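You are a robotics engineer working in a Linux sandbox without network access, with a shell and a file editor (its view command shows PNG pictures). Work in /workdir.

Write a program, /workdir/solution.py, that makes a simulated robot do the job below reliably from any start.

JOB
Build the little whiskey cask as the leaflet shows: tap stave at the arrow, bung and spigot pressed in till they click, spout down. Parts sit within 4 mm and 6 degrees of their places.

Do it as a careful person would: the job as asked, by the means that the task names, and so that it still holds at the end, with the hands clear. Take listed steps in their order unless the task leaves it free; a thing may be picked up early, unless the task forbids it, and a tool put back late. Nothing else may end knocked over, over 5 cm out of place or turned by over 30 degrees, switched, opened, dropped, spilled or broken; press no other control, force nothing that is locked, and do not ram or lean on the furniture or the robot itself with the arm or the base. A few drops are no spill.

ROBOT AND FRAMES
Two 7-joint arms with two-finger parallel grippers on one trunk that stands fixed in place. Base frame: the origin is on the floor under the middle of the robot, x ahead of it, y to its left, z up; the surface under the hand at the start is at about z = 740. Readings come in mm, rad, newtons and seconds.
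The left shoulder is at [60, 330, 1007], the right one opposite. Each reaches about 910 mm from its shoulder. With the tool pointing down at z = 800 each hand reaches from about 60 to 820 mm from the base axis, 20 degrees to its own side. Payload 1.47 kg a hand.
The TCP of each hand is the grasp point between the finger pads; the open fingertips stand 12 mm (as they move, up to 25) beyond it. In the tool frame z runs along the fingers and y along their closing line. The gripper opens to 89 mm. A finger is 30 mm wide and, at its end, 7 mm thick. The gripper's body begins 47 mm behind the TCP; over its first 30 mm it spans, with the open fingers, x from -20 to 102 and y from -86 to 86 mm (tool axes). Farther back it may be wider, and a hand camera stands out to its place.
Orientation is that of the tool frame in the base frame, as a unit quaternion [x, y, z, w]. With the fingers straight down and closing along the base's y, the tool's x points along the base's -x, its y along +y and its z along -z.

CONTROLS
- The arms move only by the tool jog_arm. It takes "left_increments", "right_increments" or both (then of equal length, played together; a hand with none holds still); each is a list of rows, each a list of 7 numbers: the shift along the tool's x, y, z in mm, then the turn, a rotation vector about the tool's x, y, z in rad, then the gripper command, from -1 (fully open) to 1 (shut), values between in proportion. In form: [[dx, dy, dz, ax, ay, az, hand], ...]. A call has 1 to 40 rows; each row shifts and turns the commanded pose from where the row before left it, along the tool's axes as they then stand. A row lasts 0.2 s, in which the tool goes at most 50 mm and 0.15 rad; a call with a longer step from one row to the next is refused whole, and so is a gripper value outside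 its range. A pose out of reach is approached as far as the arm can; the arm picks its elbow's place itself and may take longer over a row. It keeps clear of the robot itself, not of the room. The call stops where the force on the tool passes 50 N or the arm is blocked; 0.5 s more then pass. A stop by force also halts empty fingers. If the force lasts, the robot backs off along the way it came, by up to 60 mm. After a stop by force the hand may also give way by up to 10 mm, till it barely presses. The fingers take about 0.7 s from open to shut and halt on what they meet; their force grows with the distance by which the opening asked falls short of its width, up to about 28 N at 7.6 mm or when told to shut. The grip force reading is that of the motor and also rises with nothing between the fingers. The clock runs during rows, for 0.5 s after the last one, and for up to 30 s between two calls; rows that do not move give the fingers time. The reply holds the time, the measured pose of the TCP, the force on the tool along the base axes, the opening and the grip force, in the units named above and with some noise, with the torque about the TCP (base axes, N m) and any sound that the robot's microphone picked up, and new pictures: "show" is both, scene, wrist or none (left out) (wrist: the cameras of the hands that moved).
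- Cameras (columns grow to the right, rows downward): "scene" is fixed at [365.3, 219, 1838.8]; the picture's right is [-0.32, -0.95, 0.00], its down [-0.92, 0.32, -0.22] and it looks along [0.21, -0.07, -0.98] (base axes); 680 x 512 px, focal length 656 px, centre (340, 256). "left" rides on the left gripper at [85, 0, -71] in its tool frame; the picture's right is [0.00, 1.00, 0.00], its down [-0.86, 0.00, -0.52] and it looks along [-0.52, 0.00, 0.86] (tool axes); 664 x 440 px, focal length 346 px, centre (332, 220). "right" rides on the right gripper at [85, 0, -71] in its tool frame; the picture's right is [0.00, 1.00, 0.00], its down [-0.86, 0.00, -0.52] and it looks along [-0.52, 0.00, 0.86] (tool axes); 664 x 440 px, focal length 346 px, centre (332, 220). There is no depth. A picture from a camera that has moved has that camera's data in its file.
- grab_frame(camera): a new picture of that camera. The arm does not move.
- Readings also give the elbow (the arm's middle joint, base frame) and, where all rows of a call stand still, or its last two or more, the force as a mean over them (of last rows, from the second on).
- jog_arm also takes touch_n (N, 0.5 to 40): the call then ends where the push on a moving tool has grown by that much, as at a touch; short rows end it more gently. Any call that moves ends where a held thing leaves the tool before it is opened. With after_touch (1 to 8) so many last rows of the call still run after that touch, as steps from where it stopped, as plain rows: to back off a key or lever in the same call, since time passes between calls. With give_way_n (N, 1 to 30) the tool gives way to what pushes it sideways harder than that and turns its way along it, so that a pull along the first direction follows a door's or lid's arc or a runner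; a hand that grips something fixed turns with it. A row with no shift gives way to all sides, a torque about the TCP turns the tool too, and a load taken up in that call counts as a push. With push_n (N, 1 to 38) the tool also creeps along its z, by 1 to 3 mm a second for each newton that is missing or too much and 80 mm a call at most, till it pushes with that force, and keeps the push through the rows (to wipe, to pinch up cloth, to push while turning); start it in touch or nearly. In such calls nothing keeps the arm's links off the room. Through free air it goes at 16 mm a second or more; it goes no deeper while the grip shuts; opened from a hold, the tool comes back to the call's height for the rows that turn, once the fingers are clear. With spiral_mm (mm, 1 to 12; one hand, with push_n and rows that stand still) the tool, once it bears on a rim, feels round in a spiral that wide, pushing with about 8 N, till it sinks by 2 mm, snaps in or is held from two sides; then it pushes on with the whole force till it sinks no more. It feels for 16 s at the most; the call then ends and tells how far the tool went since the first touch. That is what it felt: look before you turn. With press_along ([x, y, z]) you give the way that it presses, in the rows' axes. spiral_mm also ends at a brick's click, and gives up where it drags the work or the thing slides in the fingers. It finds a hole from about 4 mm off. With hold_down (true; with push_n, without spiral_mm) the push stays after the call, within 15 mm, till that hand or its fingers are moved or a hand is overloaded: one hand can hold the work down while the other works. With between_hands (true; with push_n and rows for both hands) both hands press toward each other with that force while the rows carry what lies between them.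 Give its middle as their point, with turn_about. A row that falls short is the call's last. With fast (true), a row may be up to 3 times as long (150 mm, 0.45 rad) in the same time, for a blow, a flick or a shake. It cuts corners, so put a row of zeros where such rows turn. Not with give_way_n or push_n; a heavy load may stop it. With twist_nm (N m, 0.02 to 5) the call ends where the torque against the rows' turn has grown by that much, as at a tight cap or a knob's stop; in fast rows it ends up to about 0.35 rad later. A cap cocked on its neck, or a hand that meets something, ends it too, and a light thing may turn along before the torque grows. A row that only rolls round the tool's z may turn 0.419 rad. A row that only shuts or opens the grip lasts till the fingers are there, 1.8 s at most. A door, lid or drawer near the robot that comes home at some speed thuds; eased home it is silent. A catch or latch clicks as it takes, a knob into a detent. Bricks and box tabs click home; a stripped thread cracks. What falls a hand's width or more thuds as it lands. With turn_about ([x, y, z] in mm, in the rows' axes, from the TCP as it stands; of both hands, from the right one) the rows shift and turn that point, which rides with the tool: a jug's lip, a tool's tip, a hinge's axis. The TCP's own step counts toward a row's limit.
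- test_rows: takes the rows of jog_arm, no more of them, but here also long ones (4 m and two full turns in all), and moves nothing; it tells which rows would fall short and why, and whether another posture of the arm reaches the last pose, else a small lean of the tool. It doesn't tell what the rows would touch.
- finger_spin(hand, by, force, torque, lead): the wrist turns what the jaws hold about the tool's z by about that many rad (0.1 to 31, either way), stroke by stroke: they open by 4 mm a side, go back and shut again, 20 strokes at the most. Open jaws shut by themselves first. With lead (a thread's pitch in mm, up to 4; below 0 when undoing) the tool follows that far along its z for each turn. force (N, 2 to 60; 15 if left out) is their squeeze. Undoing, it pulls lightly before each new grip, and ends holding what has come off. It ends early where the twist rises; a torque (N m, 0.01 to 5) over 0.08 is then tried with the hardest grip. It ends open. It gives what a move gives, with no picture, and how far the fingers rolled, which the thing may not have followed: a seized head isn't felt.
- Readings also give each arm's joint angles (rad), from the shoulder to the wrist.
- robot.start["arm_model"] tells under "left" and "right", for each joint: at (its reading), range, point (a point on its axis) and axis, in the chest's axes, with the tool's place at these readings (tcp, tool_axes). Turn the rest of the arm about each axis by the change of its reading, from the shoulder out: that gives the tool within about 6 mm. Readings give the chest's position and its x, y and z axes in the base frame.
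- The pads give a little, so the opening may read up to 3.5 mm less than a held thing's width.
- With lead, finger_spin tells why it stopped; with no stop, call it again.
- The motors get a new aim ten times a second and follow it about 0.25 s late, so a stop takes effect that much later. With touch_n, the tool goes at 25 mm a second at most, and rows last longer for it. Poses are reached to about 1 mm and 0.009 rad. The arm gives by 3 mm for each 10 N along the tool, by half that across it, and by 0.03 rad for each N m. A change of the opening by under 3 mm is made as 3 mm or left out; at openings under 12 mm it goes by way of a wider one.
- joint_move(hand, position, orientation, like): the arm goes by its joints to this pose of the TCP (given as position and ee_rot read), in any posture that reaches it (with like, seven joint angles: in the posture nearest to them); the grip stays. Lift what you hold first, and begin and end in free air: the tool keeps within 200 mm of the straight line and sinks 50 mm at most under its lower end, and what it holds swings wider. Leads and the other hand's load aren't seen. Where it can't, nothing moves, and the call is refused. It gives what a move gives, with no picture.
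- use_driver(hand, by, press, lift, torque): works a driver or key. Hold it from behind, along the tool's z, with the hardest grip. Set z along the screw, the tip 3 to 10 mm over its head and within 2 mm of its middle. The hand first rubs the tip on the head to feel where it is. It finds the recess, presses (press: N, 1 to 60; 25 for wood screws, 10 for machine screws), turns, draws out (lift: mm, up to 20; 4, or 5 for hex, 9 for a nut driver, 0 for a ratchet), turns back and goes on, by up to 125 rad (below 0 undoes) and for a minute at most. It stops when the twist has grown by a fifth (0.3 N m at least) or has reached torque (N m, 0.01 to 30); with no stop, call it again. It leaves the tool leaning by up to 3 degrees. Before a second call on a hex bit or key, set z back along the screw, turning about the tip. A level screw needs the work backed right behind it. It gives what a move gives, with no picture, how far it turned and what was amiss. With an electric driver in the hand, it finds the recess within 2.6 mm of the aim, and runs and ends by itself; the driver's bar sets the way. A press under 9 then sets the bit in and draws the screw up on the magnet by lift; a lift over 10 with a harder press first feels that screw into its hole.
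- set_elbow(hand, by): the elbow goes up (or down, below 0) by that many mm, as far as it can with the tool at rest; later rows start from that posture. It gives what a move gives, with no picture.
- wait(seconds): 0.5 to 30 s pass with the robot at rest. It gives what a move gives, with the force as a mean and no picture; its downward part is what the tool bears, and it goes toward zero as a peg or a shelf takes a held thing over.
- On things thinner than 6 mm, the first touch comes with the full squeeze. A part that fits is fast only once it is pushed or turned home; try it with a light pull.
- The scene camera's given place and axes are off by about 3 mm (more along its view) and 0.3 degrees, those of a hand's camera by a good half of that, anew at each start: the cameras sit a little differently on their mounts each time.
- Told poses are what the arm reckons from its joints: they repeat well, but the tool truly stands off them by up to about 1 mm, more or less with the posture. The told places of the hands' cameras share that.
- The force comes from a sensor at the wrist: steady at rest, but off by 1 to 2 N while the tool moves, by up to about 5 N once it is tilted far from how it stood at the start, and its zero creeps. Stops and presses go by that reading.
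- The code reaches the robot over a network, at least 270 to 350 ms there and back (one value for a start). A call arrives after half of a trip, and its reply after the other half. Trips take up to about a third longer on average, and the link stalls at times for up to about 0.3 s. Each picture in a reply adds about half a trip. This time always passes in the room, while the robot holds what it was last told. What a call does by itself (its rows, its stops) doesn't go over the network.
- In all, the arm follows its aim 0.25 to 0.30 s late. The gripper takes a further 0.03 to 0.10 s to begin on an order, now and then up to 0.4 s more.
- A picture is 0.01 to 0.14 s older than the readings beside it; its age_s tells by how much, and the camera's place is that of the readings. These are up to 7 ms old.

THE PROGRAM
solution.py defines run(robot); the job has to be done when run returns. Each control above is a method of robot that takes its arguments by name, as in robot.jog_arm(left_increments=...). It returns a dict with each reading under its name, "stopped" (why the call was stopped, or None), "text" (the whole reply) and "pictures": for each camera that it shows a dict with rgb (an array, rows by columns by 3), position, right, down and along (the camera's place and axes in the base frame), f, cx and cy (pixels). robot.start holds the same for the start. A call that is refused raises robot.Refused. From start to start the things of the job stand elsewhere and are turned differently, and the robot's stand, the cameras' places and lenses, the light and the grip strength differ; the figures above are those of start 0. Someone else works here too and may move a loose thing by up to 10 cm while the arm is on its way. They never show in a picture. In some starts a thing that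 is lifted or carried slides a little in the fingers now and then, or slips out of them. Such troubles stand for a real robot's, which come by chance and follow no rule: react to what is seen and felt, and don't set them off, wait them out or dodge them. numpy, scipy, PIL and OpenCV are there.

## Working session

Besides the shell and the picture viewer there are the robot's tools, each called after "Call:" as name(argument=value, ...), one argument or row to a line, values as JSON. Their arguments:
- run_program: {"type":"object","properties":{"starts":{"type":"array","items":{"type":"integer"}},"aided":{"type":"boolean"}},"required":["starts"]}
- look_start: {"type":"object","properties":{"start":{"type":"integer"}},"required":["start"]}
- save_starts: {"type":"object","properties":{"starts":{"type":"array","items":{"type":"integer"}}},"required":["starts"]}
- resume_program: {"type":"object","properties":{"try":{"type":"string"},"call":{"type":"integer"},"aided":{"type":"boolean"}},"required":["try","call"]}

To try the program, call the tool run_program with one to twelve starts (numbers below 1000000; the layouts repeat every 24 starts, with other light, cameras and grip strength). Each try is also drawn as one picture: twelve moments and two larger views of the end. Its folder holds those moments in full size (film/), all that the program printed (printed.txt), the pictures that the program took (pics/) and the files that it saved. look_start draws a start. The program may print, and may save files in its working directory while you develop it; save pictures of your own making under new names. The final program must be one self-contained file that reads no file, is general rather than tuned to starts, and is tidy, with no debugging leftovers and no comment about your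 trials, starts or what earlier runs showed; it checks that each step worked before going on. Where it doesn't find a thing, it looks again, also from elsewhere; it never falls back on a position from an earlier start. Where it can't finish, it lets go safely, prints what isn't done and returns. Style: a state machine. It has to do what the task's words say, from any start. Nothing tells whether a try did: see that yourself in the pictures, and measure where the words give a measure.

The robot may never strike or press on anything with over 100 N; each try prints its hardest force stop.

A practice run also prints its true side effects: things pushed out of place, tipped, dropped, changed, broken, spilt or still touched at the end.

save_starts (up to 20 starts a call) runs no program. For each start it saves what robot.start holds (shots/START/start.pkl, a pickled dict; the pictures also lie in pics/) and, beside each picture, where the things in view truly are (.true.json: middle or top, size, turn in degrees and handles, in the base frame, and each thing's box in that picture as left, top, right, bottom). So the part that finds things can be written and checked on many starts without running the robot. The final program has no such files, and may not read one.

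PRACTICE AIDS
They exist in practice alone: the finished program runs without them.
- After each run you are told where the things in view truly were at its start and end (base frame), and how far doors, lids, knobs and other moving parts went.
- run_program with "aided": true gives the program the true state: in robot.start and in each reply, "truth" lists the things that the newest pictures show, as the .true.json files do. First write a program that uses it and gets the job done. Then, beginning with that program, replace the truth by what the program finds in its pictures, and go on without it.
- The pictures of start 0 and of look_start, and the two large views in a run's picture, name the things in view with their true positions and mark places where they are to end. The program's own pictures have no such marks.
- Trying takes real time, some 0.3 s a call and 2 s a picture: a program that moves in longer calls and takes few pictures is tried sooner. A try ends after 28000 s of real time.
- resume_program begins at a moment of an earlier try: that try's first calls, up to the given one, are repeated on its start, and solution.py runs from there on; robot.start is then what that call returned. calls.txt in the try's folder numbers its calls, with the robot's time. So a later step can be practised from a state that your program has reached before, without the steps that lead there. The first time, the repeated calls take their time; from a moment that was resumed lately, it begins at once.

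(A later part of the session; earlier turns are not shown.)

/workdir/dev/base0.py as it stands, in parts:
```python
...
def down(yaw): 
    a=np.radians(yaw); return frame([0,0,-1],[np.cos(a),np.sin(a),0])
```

Call:
run_program(
  starts=[100,101,102,103,104,105,106,107,108,109,110,111],
  aided=true,
)

```text
start 100: the program ran to its end; ended at 42 s after 30 calls; force stops 0; side effects: none; picture: runs/008_start100/film.png
truly, at the start (base frame, mm): cask stand middle [587.0, 58.0, 761.0], turned -94.0 degrees; tap stave middle [423.0, 366.0, 808.0], turned -70.0 degrees; oak stave middle [400.0, 262.0, 749.0], turned -174.0 degrees; oak stave middle [404.0, 187.0, 755.0], turned 105.0 degrees; oak stave middle [510.0, 514.0, 748.0], turned -165.0 degrees; oak stave middle [493.0, 309.0, 754.0], turned -162.0 degrees; oak stave middle [615.0, 251.0, 754.0], turned 1.0 degrees; oak stave middle [566.0, 526.0, 748.0], turned 13.0 degrees; oak stave middle [780.0, 243.0, 802.0], turned 63.0 degrees; iron hoop middle [573.0, -131.0, 746.0], turned 1.0 degrees; copper hoop middle [729.0, -110.0, 746.0], turned -81.0 degrees; brass hoop middle [399.0, -237.0, 746.0], turned -123.0 degrees; cask head middle [694.0, -270.0, 754.0], turned -9.0 degrees; bung middle [705.0, 27.0, 752.0], turned 179.0 degrees; brass spigot middle [754.0, 144.0, 773.0], turned -79.0 degrees; stave holder middle [526.0, 327.0, 750.0], turned -70.0 degrees
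truly, at the end (base frame, mm): cask stand middle [587.0, 58.0, 761.0], turned -94.0 degrees; tap stave middle [423.0, 366.0, 808.0], turned -70.0 degrees; oak stave middle [400.0, 262.0, 749.0], turned -174.0 degrees; oak stave middle [404.0, 187.0, 755.0], turned 105.0 degrees; oak stave middle [510.0, 514.0, 748.0], turned -165.0 degrees; oak stave middle [493.0, 309.0, 754.0], turned -162.0 degrees; oak stave middle [615.0, 251.0, 754.0], turned 1.0 degrees; oak stave middle [566.0, 526.0, 748.0], turned 13.0 degrees; oak stave middle [780.0, 243.0, 802.0], turned 63.0 degrees; iron hoop middle [573.0, -131.0, 746.0], turned 1.0 degrees; copper hoop middle [729.0, -110.0, 746.0], turned -81.0 degrees; brass hoop middle [399.0, -237.0, 746.0], turned -123.0 degrees; cask head middle [694.0, -270.0, 754.0], turned -9.0 degrees; bung middle [705.0, 27.0, 752.0], turned 179.0 degrees; brass spigot middle [754.0, 144.0, 773.0], turned -79.0 degrees; tap holder middle [758.0, 119.0, 753.0], turned -79.0 degrees

start 101: the program ran to its end; ended at 45 s after 30 calls; force stops 0; side effects: none; picture: runs/008_start101/film.png
truly, at the start (base frame, mm): cask stand middle [620.0, 65.0, 761.0], turned 2.0 degrees; tap stave middle [578.0, 397.0, 808.0], turned -92.0 degrees; oak stave middle [463.0, 147.0, 748.0], turned -60.0 degrees; oak stave middle [483.0, 223.0, 748.0], turned 129.0 degrees; oak stave middle [727.0, 399.0, 807.0], turned -75.0 degrees; oak stave middle [676.0, 325.0, 769.0], turned 65.0 degrees; oak stave middle [606.0, 304.0, 767.0], turned -142.0 degrees; oak stave middle [754.0, 397.0, 809.0], turned -90.0 degrees; oak stave middle [771.0, 235.0, 764.0], turned -126.0 degrees; iron hoop middle [556.0, -129.0, 746.0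], turned -67.0 degrees; copper hoop middle [722.0, -95.0, 746.0], turned -91.0 degrees; brass hoop middle [575.0, -296.0, 746.0], turned -7.0 degrees; cask head middle [727.0, -233.0, 754.0], turned 169.0 degrees; bung middle [782.0, 74.0, 757.0], turned -173.0 degrees; brass spigot middle [753.0, 111.0, 773.0], turned -78.0 degrees; finial middle [570.0, -405.0, 759.0], turned -90.0 degrees
truly, at the end (base frame, mm): cask stand middle [620.0, 65.0, 761.0], turned 2.0 degrees; tap stave middle [578.0, 397.0, 808.0], turned -92.0 degrees; oak stave middle [463.0, 147.0, 748.0], turned -60.0 degrees; oak stave middle [483.0, 223.0, 748.0], turned 129.0 degrees; oak stave middle [727.0, 399.0, 807.0], turned -75.0 degrees; oak stave middle [676.0, 325.0, 769.0], turned 65.0 degrees; oak stave middle [606.0, 304.0, 767.0], turned -142.0 degrees; oak stave middle [754.0, 397.0, 809.0], turned -90.0 degrees; oak stave middle [771.0, 235.0, 764.0], turned -126.0 degrees; iron hoop middle [556.0, -129.0, 746.0], turned -67.0 degrees; copper hoop middle [722.0, -95.0, 746.0], turned -91.0 degrees; brass hoop middle [575.0, -296.0, 746.0], turned -7.0 degrees; cask head middle [727.0, -233.0, 754.0], turned 169.0 degrees; bung middle [782.0, 74.0, 757.0], turned -173.0 degrees; brass spigot middle [753.0, 111.0, 773.0], turned -78.0 degrees; tap holder middle [757.0, 87.0, 753.0], turned -78.0 degrees

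start 102: the program ran to its end; ended at 47 s after 30 calls; force stops 0; side effects: none; picture: runs/008_start102/film.png
truly, at the start (base frame, mm): cask stand middle [592.0, 53.0, 761.0], turned -89.0 degrees; tap stave middle [598.0, 341.0, 808.0], turned -86.0 degrees; oak stave middle [419.0, 192.0, 748.0], turned -74.0 degrees; oak stave middle [610.0, 198.0, 808.0], turned -86.0 degrees; oak stave middle [652.0, 347.0, 808.0], turned -110.0 degrees; oak stave middle [646.0, 253.0, 754.0], turned 180.0 degrees; oak stave middle [748.0, 118.0, 748.0], turned 80.0 degrees; oak stave middle [655.0, 463.0, 748.0], turned 79.0 degrees; oak stave middle [730.0, 302.0, 754.0], turned -174.0 degrees; iron hoop middle [586.0, -129.0, 746.0], turned -96.0 degrees; copper hoop middle [740.0, -100.0, 746.0], turned -90.0 degrees; brass hoop middle [447.0, -256.0, 746.0], turned -179.0 degrees; cask head middle [824.0, -268.0, 754.0], turned -140.0 degrees; bung middle [728.0, -27.0, 751.0], turned -85.0 degrees; brass spigot middle [741.0, 69.0, 773.0], turned -90.0 degrees; finial middle [570.0, -405.0, 759.0], turned -90.0 degrees
truly, at the end (base frame, mm): cask stand middle [592.0, 53.0, 761.0], turned -89.0 degrees; tap stave middle [598.0, 341.0, 808.0], turned -86.0 degrees; oak stave middle [419.0, 192.0, 748.0], turned -74.0 degrees; oak stave middle [610.0, 198.0, 808.0], turned -86.0 degrees; oak stave middle [652.0, 347.0, 808.0], turned -110.0 degrees; oak stave middle [646.0, 253.0, 754.0], turned 180.0 degrees; oak stave middle [748.0, 118.0, 748.0], turned 80.0 degrees; oak stave middle [655.0, 463.0, 748.0], turned 79.0 degrees; oak stave middle [730.0, 302.0, 754.0], turned -174.0 degrees; iron hoop middle [586.0, -129.0, 746.0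], turned -96.0 degrees; copper hoop middle [740.0, -100.0, 746.0], turned -90.0 degrees; brass hoop middle [447.0, -256.0, 746.0], turned -179.0 degrees; cask head middle [824.0, -268.0, 754.0], turned -140.0 degrees; bung middle [728.0, -27.0, 751.0], turned -85.0 degrees; brass spigot middle [741.0, 69.0, 773.0], turned -90.0 degrees; tap holder middle [739.0, 44.0, 753.0], turned -89.0 degrees

start 103: the program ran to its end; ended at 47 s after 30 calls; force stops 0; side effects: none; picture: runs/008_start103/film.png
truly, at the start (base frame, mm): cask stand middle [549.0, 60.0, 761.0], turned 90.0 degrees; tap stave middle [463.0, 362.0, 808.0], turned -74.0 degrees; oak stave middle [428.0, 312.0, 748.0], turned 171.0 degrees; oak stave middle [480.0, 199.0, 749.0], turned 33.0 degrees; oak stave middle [545.0, 437.0, 749.0], turned -88.0 degrees; oak stave middle [460.0, 313.0, 766.0], turned -69.0 degrees; oak stave middle [622.0, 253.0, 763.0], turned 111.0 degrees; oak stave middle [769.0, 440.0, 748.0], turned -28.0 degrees; oak stave middle [759.0, 295.0, 748.0], turned 156.0 degrees; iron hoop middle [524.0, -102.0, 746.0], turned -102.0 degrees; copper hoop middle [740.0, -100.0, 746.0], turned -90.0 degrees; brass hoop middle [554.0, -282.0, 746.0], turned -154.0 degrees; cask head middle [791.0, -297.0, 754.0], turned -5.0 degrees; bung middle [675.0, 12.0, 752.0], turned 150.0 degrees; brass spigot middle [764.0, 122.0, 773.0], turned -98.0 degrees; stave holder middle [572.0, 316.0, 750.0], turned -74.0 degrees
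truly, at the end (base frame, mm): cask stand middle [549.0, 60.0, 761.0], turned 90.0 degrees; tap stave middle [463.0, 362.0, 808.0], turned -74.0 degrees; oak stave middle [428.0, 312.0, 748.0], turned 171.0 degrees; oak stave middle [480.0, 199.0, 749.0], turned 33.0 degrees; oak stave middle [545.0, 437.0, 749.0], turned -88.0 degrees; oak stave middle [460.0, 313.0, 766.0], turned -69.0 degrees; oak stave middle [622.0, 253.0, 763.0], turned 111.0 degrees; oak stave middle [769.0, 440.0, 748.0], turned -28.0 degrees; oak stave middle [759.0, 295.0, 748.0], turned 156.0 degrees; iron hoop middle [524.0, -102.0, 746.0], turned -102.0 degrees; copper hoop middle [740.0, -100.0, 746.0], turned -90.0 degrees; brass hoop middle [554.0, -282.0, 746.0], turned -154.0 degrees; cask head middle [791.0, -297.0, 754.0], turned -5.0 degrees; bung middle [675.0, 12.0, 752.0], turned 150.0 degrees; brass spigot middle [764.0, 122.0, 773.0], turned -98.0 degrees; tap holder middle [759.0, 97.0, 753.0], turned -98.0 degrees

start 104: the program ran to its end; ended at 47 s after 30 calls; force stops 0; side effects: none; picture: runs/008_start104/film.png
truly, at the start (base frame, mm): cask stand middle [602.0, 12.0, 761.0], turned -95.0 degrees; tap stave middle [566.0, 307.0, 808.0], turned -90.0 degrees; oak stave middle [432.0, 144.0, 748.0], turned -14.0 degrees; oak stave middle [509.0, -16.0, 759.0], turned -125.0 degrees; oak stave middle [625.0, 307.0, 808.0], turned 46.0 degrees; oak stave middle [648.0, 235.0, 808.0], turned -90.0 degrees; oak stave middle [744.0, 159.0, 754.0], turned -71.0 degrees; oak stave middle [693.0, 362.0, 750.0], turned 3.0 degrees; oak stave middle [834.0, 248.0, 748.0], turned 71.0 degrees; iron hoop middle [555.0, -162.0, 746.0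], turned -104.0 degrees; copper hoop middle [740.0, -150.0, 746.0], turned -90.0 degrees; brass hoop middle [565.0, -327.0, 746.0], turned -117.0 degrees; cask head middle [761.0, -303.0, 754.0], turned -35.0 degrees; bung middle [752.0, -33.0, 752.0], turned 22.0 degrees; brass spigot middle [761.0, 77.0, 773.0], turned -92.0 degrees; finial middle [570.0, -455.0, 759.0], turned -90.0 degrees
truly, at the end (base frame, mm): cask stand middle [602.0, 12.0, 761.0], turned -95.0 degrees; tap stave middle [566.0, 307.0, 808.0], turned -90.0 degrees; oak stave middle [432.0, 144.0, 748.0], turned -14.0 degrees; oak stave middle [509.0, -16.0, 759.0], turned -125.0 degrees; oak stave middle [625.0, 307.0, 808.0], turned 46.0 degrees; oak stave middle [648.0, 235.0, 808.0], turned -90.0 degrees; oak stave middle [744.0, 159.0, 754.0], turned -71.0 degrees; oak stave middle [693.0, 362.0, 750.0], turned 3.0 degrees; oak stave middle [834.0, 248.0, 748.0], turned 71.0 degrees; iron hoop middle [555.0, -162.0, 746.0], turned -104.0 degrees; copper hoop middle [740.0, -150.0, 746.0], turned -90.0 degrees; brass hoop middle [565.0, -327.0, 746.0], turned -117.0 degrees; cask head middle [761.0, -303.0, 754.0], turned -35.0 degrees; bung middle [752.0, -33.0, 752.0], turned 22.0 degrees; brass spigot middle [761.0, 77.0, 773.0], turned -92.0 degrees; tap holder middle [758.0, 53.0, 753.0], turned -92.0 degrees

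start 105: the program ran to its end; ended at 42 s after 30 calls; force stops 0; side effects: none; picture: runs/008_start105/film.png
truly, at the start (base frame, mm): cask stand middle [560.0, 58.0, 761.0], turned -98.0 degrees; tap stave middle [566.0, 357.0, 808.0], turned -90.0 degrees; oak stave middle [370.0, 273.0, 748.0], turned 38.0 degrees; oak stave middle [545.0, 251.0, 762.0], turned 98.0 degrees; oak stave middle [623.0, 461.0, 748.0], turned 23.0 degrees; oak stave middle [648.0, 285.0, 808.0], turned -90.0 degrees; oak stave middle [618.0, 232.0, 808.0], turned 18.0 degrees; oak stave middle [844.0, 440.0, 748.0], turned -103.0 degrees; oak stave middle [761.0, 302.0, 761.0], turned 95.0 degrees; iron hoop middle [522.0, -104.0, 746.0], turned -89.0 degrees; copper hoop middle [731.0, -74.0, 746.0], turned -95.0 degrees; brass hoop middle [538.0, -262.0, 746.0], turned -171.0 degrees; cask head middle [830.0, -235.0, 754.0], turned -80.0 degrees; bung middle [805.0, 38.0, 752.0], turned -18.0 degrees; brass spigot middle [738.0, 111.0, 773.0], turned -95.0 degrees; stave holder middle [650.0, 285.0, 750.0], turned -90.0 degrees
truly, at the end (base frame, mm): cask stand middle [560.0, 58.0, 761.0], turned -98.0 degrees; tap stave middle [566.0, 357.0, 808.0], turned -90.0 degrees; oak stave middle [370.0, 273.0, 748.0], turned 38.0 degrees; oak stave middle [545.0, 251.0, 762.0], turned 98.0 degrees; oak stave middle [623.0, 461.0, 748.0], turned 23.0 degrees; oak stave middle [648.0, 285.0, 808.0], turned -90.0 degrees; oak stave middle [618.0, 232.0, 808.0], turned 18.0 degrees; oak stave middle [844.0, 440.0, 748.0], turned -103.0 degrees; oak stave middle [761.0, 302.0, 761.0], turned 95.0 degrees; iron hoop middle [522.0, -104.0, 746.0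], turned -89.0 degrees; copper hoop middle [731.0, -74.0, 746.0], turned -95.0 degrees; brass hoop middle [538.0, -262.0, 746.0], turned -171.0 degrees; cask head middle [830.0, -235.0, 754.0], turned -80.0 degrees; bung middle [805.0, 38.0, 752.0], turned -18.0 degrees; brass spigot middle [738.0, 111.0, 773.0], turned -95.0 degrees; tap holder middle [735.0, 86.0, 753.0], turned -95.0 degrees

start 106: the program ran to its end; ended at 45 s after 30 calls; force stops 0; side effects: none; picture: runs/008_start106/film.png
truly, at the start (base frame, mm): cask stand middle [563.0, 83.0, 761.0], turned -93.0 degrees; tap stave middle [566.0, 357.0, 808.0], turned -90.0 degrees; oak stave middle [484.0, 290.0, 748.0], turned 88.0 degrees; oak stave middle [485.0, 238.0, 748.0], turned 79.0 degrees; oak stave middle [648.0, 357.0, 808.0], turned -90.0 degrees; oak stave middle [648.0, 285.0, 808.0], turned -90.0 degrees; oak stave middle [612.0, 239.0, 754.0], turned 2.0 degrees; oak stave middle [587.0, 448.0, 748.0], turned -124.0 degrees; oak stave middle [840.0, 400.0, 748.0], turned -55.0 degrees; iron hoop middle [493.0, -112.0, 746.0], turned 10.0 degrees; copper hoop middle [682.0, -120.0, 746.0], turned -74.0 degrees; brass hoop middle [474.0, -291.0, 746.0], turned -83.0 degrees; cask head middle [888.0, -216.0, 754.0], turned -108.0 degrees; bung middle [729.0, 17.0, 754.0], turned -107.0 degrees; brass spigot middle [723.0, 121.0, 773.0], turned -91.0 degrees; stave holder middle [650.0, 285.0, 750.0], turned -90.0 degrees
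truly, at the end (base frame, mm): cask stand middle [563.0, 83.0, 761.0], turned -93.0 degrees; tap stave middle [566.0, 357.0, 808.0], turned -90.0 degrees; oak stave middle [484.0, 290.0, 748.0], turned 88.0 degrees; oak stave middle [485.0, 238.0, 748.0], turned 79.0 degrees; oak stave middle [648.0, 357.0, 808.0], turned -90.0 degrees; oak stave middle [648.0, 285.0, 808.0], turned -90.0 degrees; oak stave middle [612.0, 239.0, 754.0], turned 2.0 degrees; oak stave middle [587.0, 448.0, 748.0], turned -124.0 degrees; oak stave middle [840.0, 400.0, 748.0], turned -55.0 degrees; iron hoop middle [493.0, -112.0, 746.0], turned 10.0 degrees; copper hoop middle [682.0, -120.0, 746.0], turned -74.0 degrees; brass hoop middle [474.0, -291.0, 746.0], turned -83.0 degrees; cask head middle [888.0, -216.0, 754.0], turned -108.0 degrees; bung middle [729.0, 17.0, 754.0], turned -107.0 degrees; brass spigot middle [723.0, 121.0, 773.0], turned -91.0 degrees; tap holder middle [721.0, 96.0, 753.0], turned -91.0 degrees

start 107: the program ran to its end; ended at 43 s after 30 calls; force stops 0; side effects: none; picture: runs/008_start107/film.png
truly, at the start (base frame, mm): cask stand middle [557.0, 153.0, 761.0], turned -87.0 degrees; tap stave middle [558.0, 458.0, 808.0], turned -90.0 degrees; oak stave middle [452.0, 347.0, 802.0], turned -87.0 degrees; oak stave middle [635.0, 379.0, 768.0], turned -33.0 degrees; oak stave middle [600.0, 476.0, 803.0], turned 91.0 degrees; oak stave middle [655.0, 518.0, 749.0], turned -128.0 degrees; oak stave middle [714.0, 245.0, 748.0], turned -89.0 degrees; oak stave middle [728.0, 457.0, 808.0], turned -90.0 degrees; oak stave middle [777.0, 347.0, 748.0], turned -179.0 degrees; iron hoop middle [580.0, 0.0, 746.0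], turned -90.0 degrees; copper hoop middle [729.0, 10.0, 746.0], turned -102.0 degrees; brass hoop middle [479.0, -161.0, 746.0], turned 140.0 degrees; cask head middle [798.0, -182.0, 754.0], turned -78.0 degrees; bung middle [806.0, 140.0, 751.0], turned -21.0 degrees; brass spigot middle [762.0, 173.0, 773.0], turned -102.0 degrees; finial middle [570.0, -305.0, 759.0], turned -90.0 degrees
truly, at the end (base frame, mm): cask stand middle [557.0, 153.0, 761.0], turned -87.0 degrees; tap stave middle [558.0, 458.0, 808.0], turned -90.0 degrees; oak stave middle [452.0, 347.0, 802.0], turned -87.0 degrees; oak stave middle [635.0, 379.0, 768.0], turned -33.0 degrees; oak stave middle [600.0, 476.0, 803.0], turned 91.0 degrees; oak stave middle [655.0, 518.0, 749.0], turned -128.0 degrees; oak stave middle [714.0, 245.0, 748.0], turned -89.0 degrees; oak stave middle [728.0, 457.0, 808.0], turned -90.0 degrees; oak stave middle [777.0, 347.0, 748.0], turned -179.0 degrees; iron hoop middle [580.0, 0.0, 746.0], turned -90.0 degrees; copper hoop middle [729.0, 10.0, 746.0], turned -102.0 degrees; brass hoop middle [479.0, -161.0, 746.0], turned 140.0 degrees; cask head middle [798.0, -182.0, 754.0], turned -78.0 degrees; bung middle [806.0, 140.0, 751.0], turned -21.0 degrees; brass spigot middle [762.0, 173.0, 773.0], turned -102.0 degrees; knurled pillar middle [720.0, -305.0, 803.0], turned -90.0 degrees

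start 108: the program ran to its end; ended at 48 s after 30 calls; force stops 0; side effects: none; picture: runs/008_start108/film.png
truly, at the start (base frame, mm): cask stand middle [592.0, 60.0, 761.0], turned -90.0 degrees; tap stave middle [566.0, 357.0, 808.0], turned -90.0 degrees; oak stave middle [429.0, 243.0, 748.0], turned -158.0 degrees; oak stave middle [531.0, 171.0, 749.0], turned 58.0 degrees; oak stave middle [497.0, 413.0, 748.0], turned 90.0 degrees; oak stave middle [615.0, 304.0, 754.0], turned -178.0 degrees; oak stave middle [648.0, 213.0, 808.0], turned -90.0 degrees; oak stave middle [693.0, 292.0, 754.0], turned -4.0 degrees; oak stave middle [738.0, 174.0, 753.0], turned -6.0 degrees; iron hoop middle [405.0, 4.0, 746.0], turned -23.0 degrees; copper hoop middle [697.0, -91.0, 746.0], turned -90.0 degrees; brass hoop middle [608.0, -286.0, 746.0], turned 91.0 degrees; cask head middle [781.0, -271.0, 754.0], turned -118.0 degrees; bung middle [740.0, -16.0, 757.0], turned 148.0 degrees; brass spigot middle [759.0, 69.0, 773.0], turned -78.0 degrees; finial middle [570.0, -405.0, 759.0], turned -90.0 degrees
truly, at the end (base frame, mm): cask stand middle [592.0, 60.0, 761.0], turned -90.0 degrees; tap stave middle [566.0, 357.0, 808.0], turned -90.0 degrees; oak stave middle [429.0, 243.0, 748.0], turned -158.0 degrees; oak stave middle [531.0, 171.0, 749.0], turned 58.0 degrees; oak stave middle [497.0, 413.0, 748.0], turned 90.0 degrees; oak stave middle [615.0, 304.0, 754.0], turned -178.0 degrees; oak stave middle [648.0, 213.0, 808.0], turned -90.0 degrees; oak stave middle [693.0, 292.0, 754.0], turned -4.0 degrees; oak stave middle [738.0, 174.0, 753.0], turned -6.0 degrees; iron hoop middle [405.0, 4.0, 746.0], turned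 -23.0 degrees; copper hoop middle [697.0, -91.0, 746.0], turned -90.0 degrees; brass hoop middle [608.0, -286.0, 746.0], turned 91.0 degrees; cask head middle [781.0, -271.0, 754.0], turned -118.0 degrees; bung middle [740.0, -16.0, 757.0], turned 148.0 degrees; brass spigot middle [759.0, 69.0, 773.0], turned -78.0 degrees; tap holder middle [762.0, 45.0, 753.0], turned -78.0 degrees

start 109: the program ran to its end; ended at 43 s after 30 calls; force stops 0; side effects: none; picture: runs/008_start109/film.png
truly, at the start (base frame, mm): cask stand middle [593.0, 4.0, 761.0], turned -93.0 degrees; tap stave middle [566.0, 307.0, 808.0], turned -90.0 degrees; oak stave middle [468.0, 303.0, 748.0], turned 73.0 degrees; oak stave middle [431.0, 98.0, 748.0], turned -147.0 degrees; oak stave middle [779.0, 301.0, 754.0], turned 59.0 degrees; oak stave middle [618.0, 270.0, 808.0], turned -135.0 degrees; oak stave middle [656.0, 84.0, 754.0], turned 70.0 degrees; oak stave middle [650.0, 434.0, 748.0], turned 177.0 degrees; oak stave middle [755.0, 221.0, 765.0], turned 73.0 degrees; iron hoop middle [596.0, -167.0, 746.0], turned -85.0 degrees; copper hoop middle [740.0, -150.0, 746.0], turned -90.0 degrees; brass hoop middle [432.0, -289.0, 746.0], turned 19.0 degrees; cask head middle [679.0, -327.0, 754.0], turned -42.0 degrees; bung middle [719.0, -41.0, 752.0], turned 80.0 degrees; brass spigot middle [756.0, 72.0, 773.0], turned -95.0 degrees; finial middle [570.0, -455.0, 759.0], turned -90.0 degrees
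truly, at the end (base frame, mm): cask stand middle [593.0, 4.0, 761.0], turned -93.0 degrees; tap stave middle [566.0, 307.0, 808.0], turned -90.0 degrees; oak stave middle [468.0, 303.0, 748.0], turned 73.0 degrees; oak stave middle [431.0, 98.0, 748.0], turned -147.0 degrees; oak stave middle [779.0, 301.0, 754.0], turned 59.0 degrees; oak stave middle [618.0, 270.0, 808.0], turned -135.0 degrees; oak stave middle [656.0, 84.0, 754.0], turned 70.0 degrees; oak stave middle [650.0, 434.0, 748.0], turned 177.0 degrees; oak stave middle [755.0, 221.0, 765.0], turned 73.0 degrees; iron hoop middle [596.0, -167.0, 746.0], turned -85.0 degrees; copper hoop middle [740.0, -150.0, 746.0], turned -90.0 degrees; brass hoop middle [432.0, -289.0, 746.0], turned 19.0 degrees; cask head middle [679.0, -327.0, 754.0], turned -42.0 degrees; bung middle [719.0, -41.0, 752.0], turned 80.0 degrees; brass spigot middle [756.0, 72.0, 773.0], turned -95.0 degrees; tap holder middle [752.0, 47.0, 753.0], turned -95.0 degrees

start 110: the program ran to its end; ended at 45 s after 30 calls; force stops 0; side effects: none; picture: runs/008_start110/film.png
truly, at the start (base frame, mm): cask stand middle [604.0, 67.0, 761.0], turned -102.0 degrees; tap stave middle [566.0, 357.0, 808.0], turned -90.0 degrees; oak stave middle [446.0, 375.0, 748.0], turned -168.0 degrees; oak stave middle [382.0, 216.0, 748.0], turned 94.0 degrees; oak stave middle [611.0, 441.0, 748.0], turned -164.0 degrees; oak stave middle [648.0, 285.0, 808.0], turned -90.0 degrees; oak stave middle [671.0, 220.0, 769.0], turned -67.0 degrees; oak stave middle [795.0, 396.0, 748.0], turned 15.0 degrees; oak stave middle [691.0, 328.0, 754.0], turned 179.0 degrees; iron hoop middle [558.0, -126.0, 746.0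], turned -89.0 degrees; copper hoop middle [718.0, -118.0, 746.0], turned -86.0 degrees; brass hoop middle [468.0, -270.0, 746.0], turned 80.0 degrees; cask head middle [845.0, -287.0, 754.0], turned 149.0 degrees; bung middle [808.0, 63.0, 751.0], turned 16.0 degrees; brass spigot middle [752.0, 118.0, 773.0], turned -88.0 degrees; stave holder middle [650.0, 285.0, 750.0], turned -90.0 degrees
truly, at the end (base frame, mm): cask stand middle [604.0, 67.0, 761.0], turned -102.0 degrees; tap stave middle [566.0, 357.0, 808.0], turned -90.0 degrees; oak stave middle [446.0, 375.0, 748.0], turned -168.0 degrees; oak stave middle [382.0, 216.0, 748.0], turned 94.0 degrees; oak stave middle [611.0, 441.0, 748.0], turned -164.0 degrees; oak stave middle [648.0, 285.0, 808.0], turned -90.0 degrees; oak stave middle [671.0, 220.0, 769.0], turned -67.0 degrees; oak stave middle [795.0, 396.0, 748.0], turned 15.0 degrees; oak stave middle [691.0, 328.0, 754.0], turned 179.0 degrees; iron hoop middle [558.0, -126.0, 746.0], turned -89.0 degrees; copper hoop middle [718.0, -118.0, 746.0], turned -86.0 degrees; brass hoop middle [468.0, -270.0, 746.0], turned 80.0 degrees; cask head middle [845.0, -287.0, 754.0], turned 149.0 degrees; bung middle [808.0, 63.0, 751.0], turned 16.0 degrees; brass spigot middle [752.0, 118.0, 773.0], turned -88.0 degrees; tap holder middle [752.0, 93.0, 753.0], turned -88.0 degrees

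start 111: the program ran to its end; ended at 45 s after 30 calls; force stops 0; side effects: none; picture: runs/008_start111/film.png
truly, at the start (base frame, mm): cask stand middle [489.0, 132.0, 761.0], turned 91.0 degrees; tap stave middle [566.0, 407.0, 808.0], turned -90.0 degrees; oak stave middle [568.0, 335.0, 808.0], turned -90.0 degrees; oak stave middle [444.0, 291.0, 748.0], turned 155.0 degrees; oak stave middle [643.0, 497.0, 748.0], turned 89.0 degrees; oak stave middle [648.0, 335.0, 808.0], turned -90.0 degrees; oak stave middle [664.0, 202.0, 748.0], turned -107.0 degrees; oak stave middle [713.0, 506.0, 802.0], turned -90.0 degrees; oak stave middle [779.0, 375.0, 748.0], turned -9.0 degrees; iron hoop middle [513.0, -39.0, 746.0], turned -107.0 degrees; copper hoop middle [718.0, -55.0, 746.0], turned -90.0 degrees; brass hoop middle [489.0, -206.0, 746.0], turned 155.0 degrees; cask head middle [766.0, -238.0, 754.0], turned -169.0 degrees; bung middle [745.0, 81.0, 752.0], turned 102.0 degrees; brass spigot middle [660.0, 105.0, 773.0], turned -87.0 degrees; stave holder middle [650.0, 335.0, 750.0], turned -90.0 degrees
truly, at the end (base frame, mm): cask stand middle [489.0, 132.0, 761.0], turned 91.0 degrees; tap stave middle [566.0, 407.0, 808.0], turned -90.0 degrees; oak stave middle [568.0, 335.0, 808.0], turned -90.0 degrees; oak stave middle [444.0, 291.0, 748.0], turned 155.0 degrees; oak stave middle [643.0, 497.0, 748.0], turned 89.0 degrees; oak stave middle [648.0, 335.0, 808.0], turned -90.0 degrees; oak stave middle [664.0, 202.0, 748.0], turned -107.0 degrees; oak stave middle [713.0, 506.0, 802.0], turned -90.0 degrees; oak stave middle [779.0, 375.0, 748.0], turned -9.0 degrees; iron hoop middle [513.0, -39.0, 746.0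], turned -107.0 degrees; copper hoop middle [718.0, -55.0, 746.0], turned -90.0 degrees; brass hoop middle [489.0, -206.0, 746.0], turned 155.0 degrees; cask head middle [766.0, -238.0, 754.0], turned -169.0 degrees; bung middle [745.0, 81.0, 752.0], turned 102.0 degrees; brass spigot middle [660.0, 105.0, 773.0], turned -87.0 degrees; tap holder middle [660.0, 79.0, 753.0], turned -87.0 degrees
```

```bash
cd /workdir; for d in runs/008*; do echo $d $(head -1 $d/log.txt) $(tail -1 $d/log.txt); done; cat runs/008_start100/log.txt | cut -c1-150 | head -20
```

```text
runs/008_start100 1798738834.2244854 1798738865.7833872
runs/008_start101 1798738800.2571094 1798738838.8798602
runs/008_start102 1798738815.2499592 1798738853.4118686
runs/008_start103 1798738799.9389293 1798738839.3854842
runs/008_start104 1798738834.34959 1798738868.7459066
runs/008_start105 1798738832.460428 1798738864.3418517
runs/008_start106 1798738800.9900851 1798738838.7764874
runs/008_start107 1798738816.5800586 1798738851.7862105
runs/008_start108 1798738799.980906 1798738840.004382
runs/008_start109 1798738815.1249378 1798738850.691372
runs/008_start110 1798738816.3012397 1798738852.7541494
runs/008_start111 1798738832.6256218 1798738866.0571702
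1798738834.2244854
right jm [ 450. -254.  973.] [ 0.21 -0.62 -0.03  2.84 -0.03  0.31  0.15] [0.201, -0.616, -0.007, 2.836, -0.009, 0.307, 0.145] [-0.5  0.2 -0.1] None 4.
left jm [427. 451. 973.] [-0.03 -0.71 -0.4   2.86 -0.    0.34 -0.2 ] [-0.035, -0.705, -0.394, 2.862, 0.019, 0.339, -0.222] [-0.1  0.4  0.5] None 8.3
left go [594.3 470.  977.1] err [ 0.6  0.  -1.2] 0.32 None [0.358, -0.009, -0.649, 2.213, 0.44, 0.475, -0.459] [1.1, 0.5, -0.9]
left go [768.1 454.7 978.6] err [0.1 0.4 0.5] 0.35 None [0.182, 0.607, -0.534, 1.408, 0.632, 0.801, -0.436] [0.7, 0.7, -0.8]
left go [741.1 202.5 977.1] err [-1.   1.  -0.7] 0.16 None [0.771, 0.525, -0.679, 1.628, 0.314, 0.606, -0.091] [0.9, 0.1, -1.1]
left go [584.4 170.7 977.2] err [-0.1  0.6  0. ] 0.28 None [1.349, -0.045, -1.011, 2.225, -0.543, 0.496, 0.559] [1.5, 0.8, -1.1]
left go [427.1 189.5 973.4] err [ 0.5 -2.1 -0.6] 0.33 None [1.096, -0.726, -0.604, 2.73, -1.152, 0.75, 1.045] [1.8, 0.6, -0.9]
left go [528.  105.3 904.3] err [-0.9 -0.9  0.1] 0.26 None [2.012, -0.511, -1.658, 2.388, -1.934, 0.307, 1.855] [2.2, 1.2, -2.1]
left go [576.1  48.4 914.8] err [0.5 0.8 0.5] 0.52 None [2.604, -0.648, -1.862, 1.92, -1.066, 0.944, 0.956] [1.3, 0.9, -0.3]
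left go [656.   72.3 885.1] err [-0.3 -0.3  0.6] 0.44 None [2.759, -0.639, -2.173, 1.946, -1.805, 0.709, 1.445] [2.1, 0.1, -1.7]
left go [682.5 134.2 889.7] err [1.  0.7 0.2] 0.18 None [2.405, -0.82, -2.07, 1.916, -1.468, 0.311, 1.248] [1.5, 1.4, -1.5]
left go [584.  330.  925.3] err [-0.2 -0.1 -0.6] 0.4 None [1.545, -0.506, -1.545, 2.337, -1.141, 0.476, 0.813] [1.6, 0.8, -0.9]
left go [ 450.  450. 1050.] err [ 0.4  0.3 -0.5] 0.11 None [0.794, -1.086, -0.869, 2.485, -0.929, 1.031, 0.358] [1.3, 0.8, -0.8]
right go [ 690.3 -236.2  973.4] err [0.4 0.4 0.1] 0.17 None [0.195, 0.223, -0.049, 2.005, 0.024, 0.304, 0.082] [0.2, -0.3, 0.2]
right go [591.2 -54.8 974.1] err [ 0.6 -1.  -0.6] 0.17 None [0.559, 0.122, -0.058, 2.091, -0.506, 0.417, 0.653] [0.3, -0.4, 0.0]
1798738865.7833872
```

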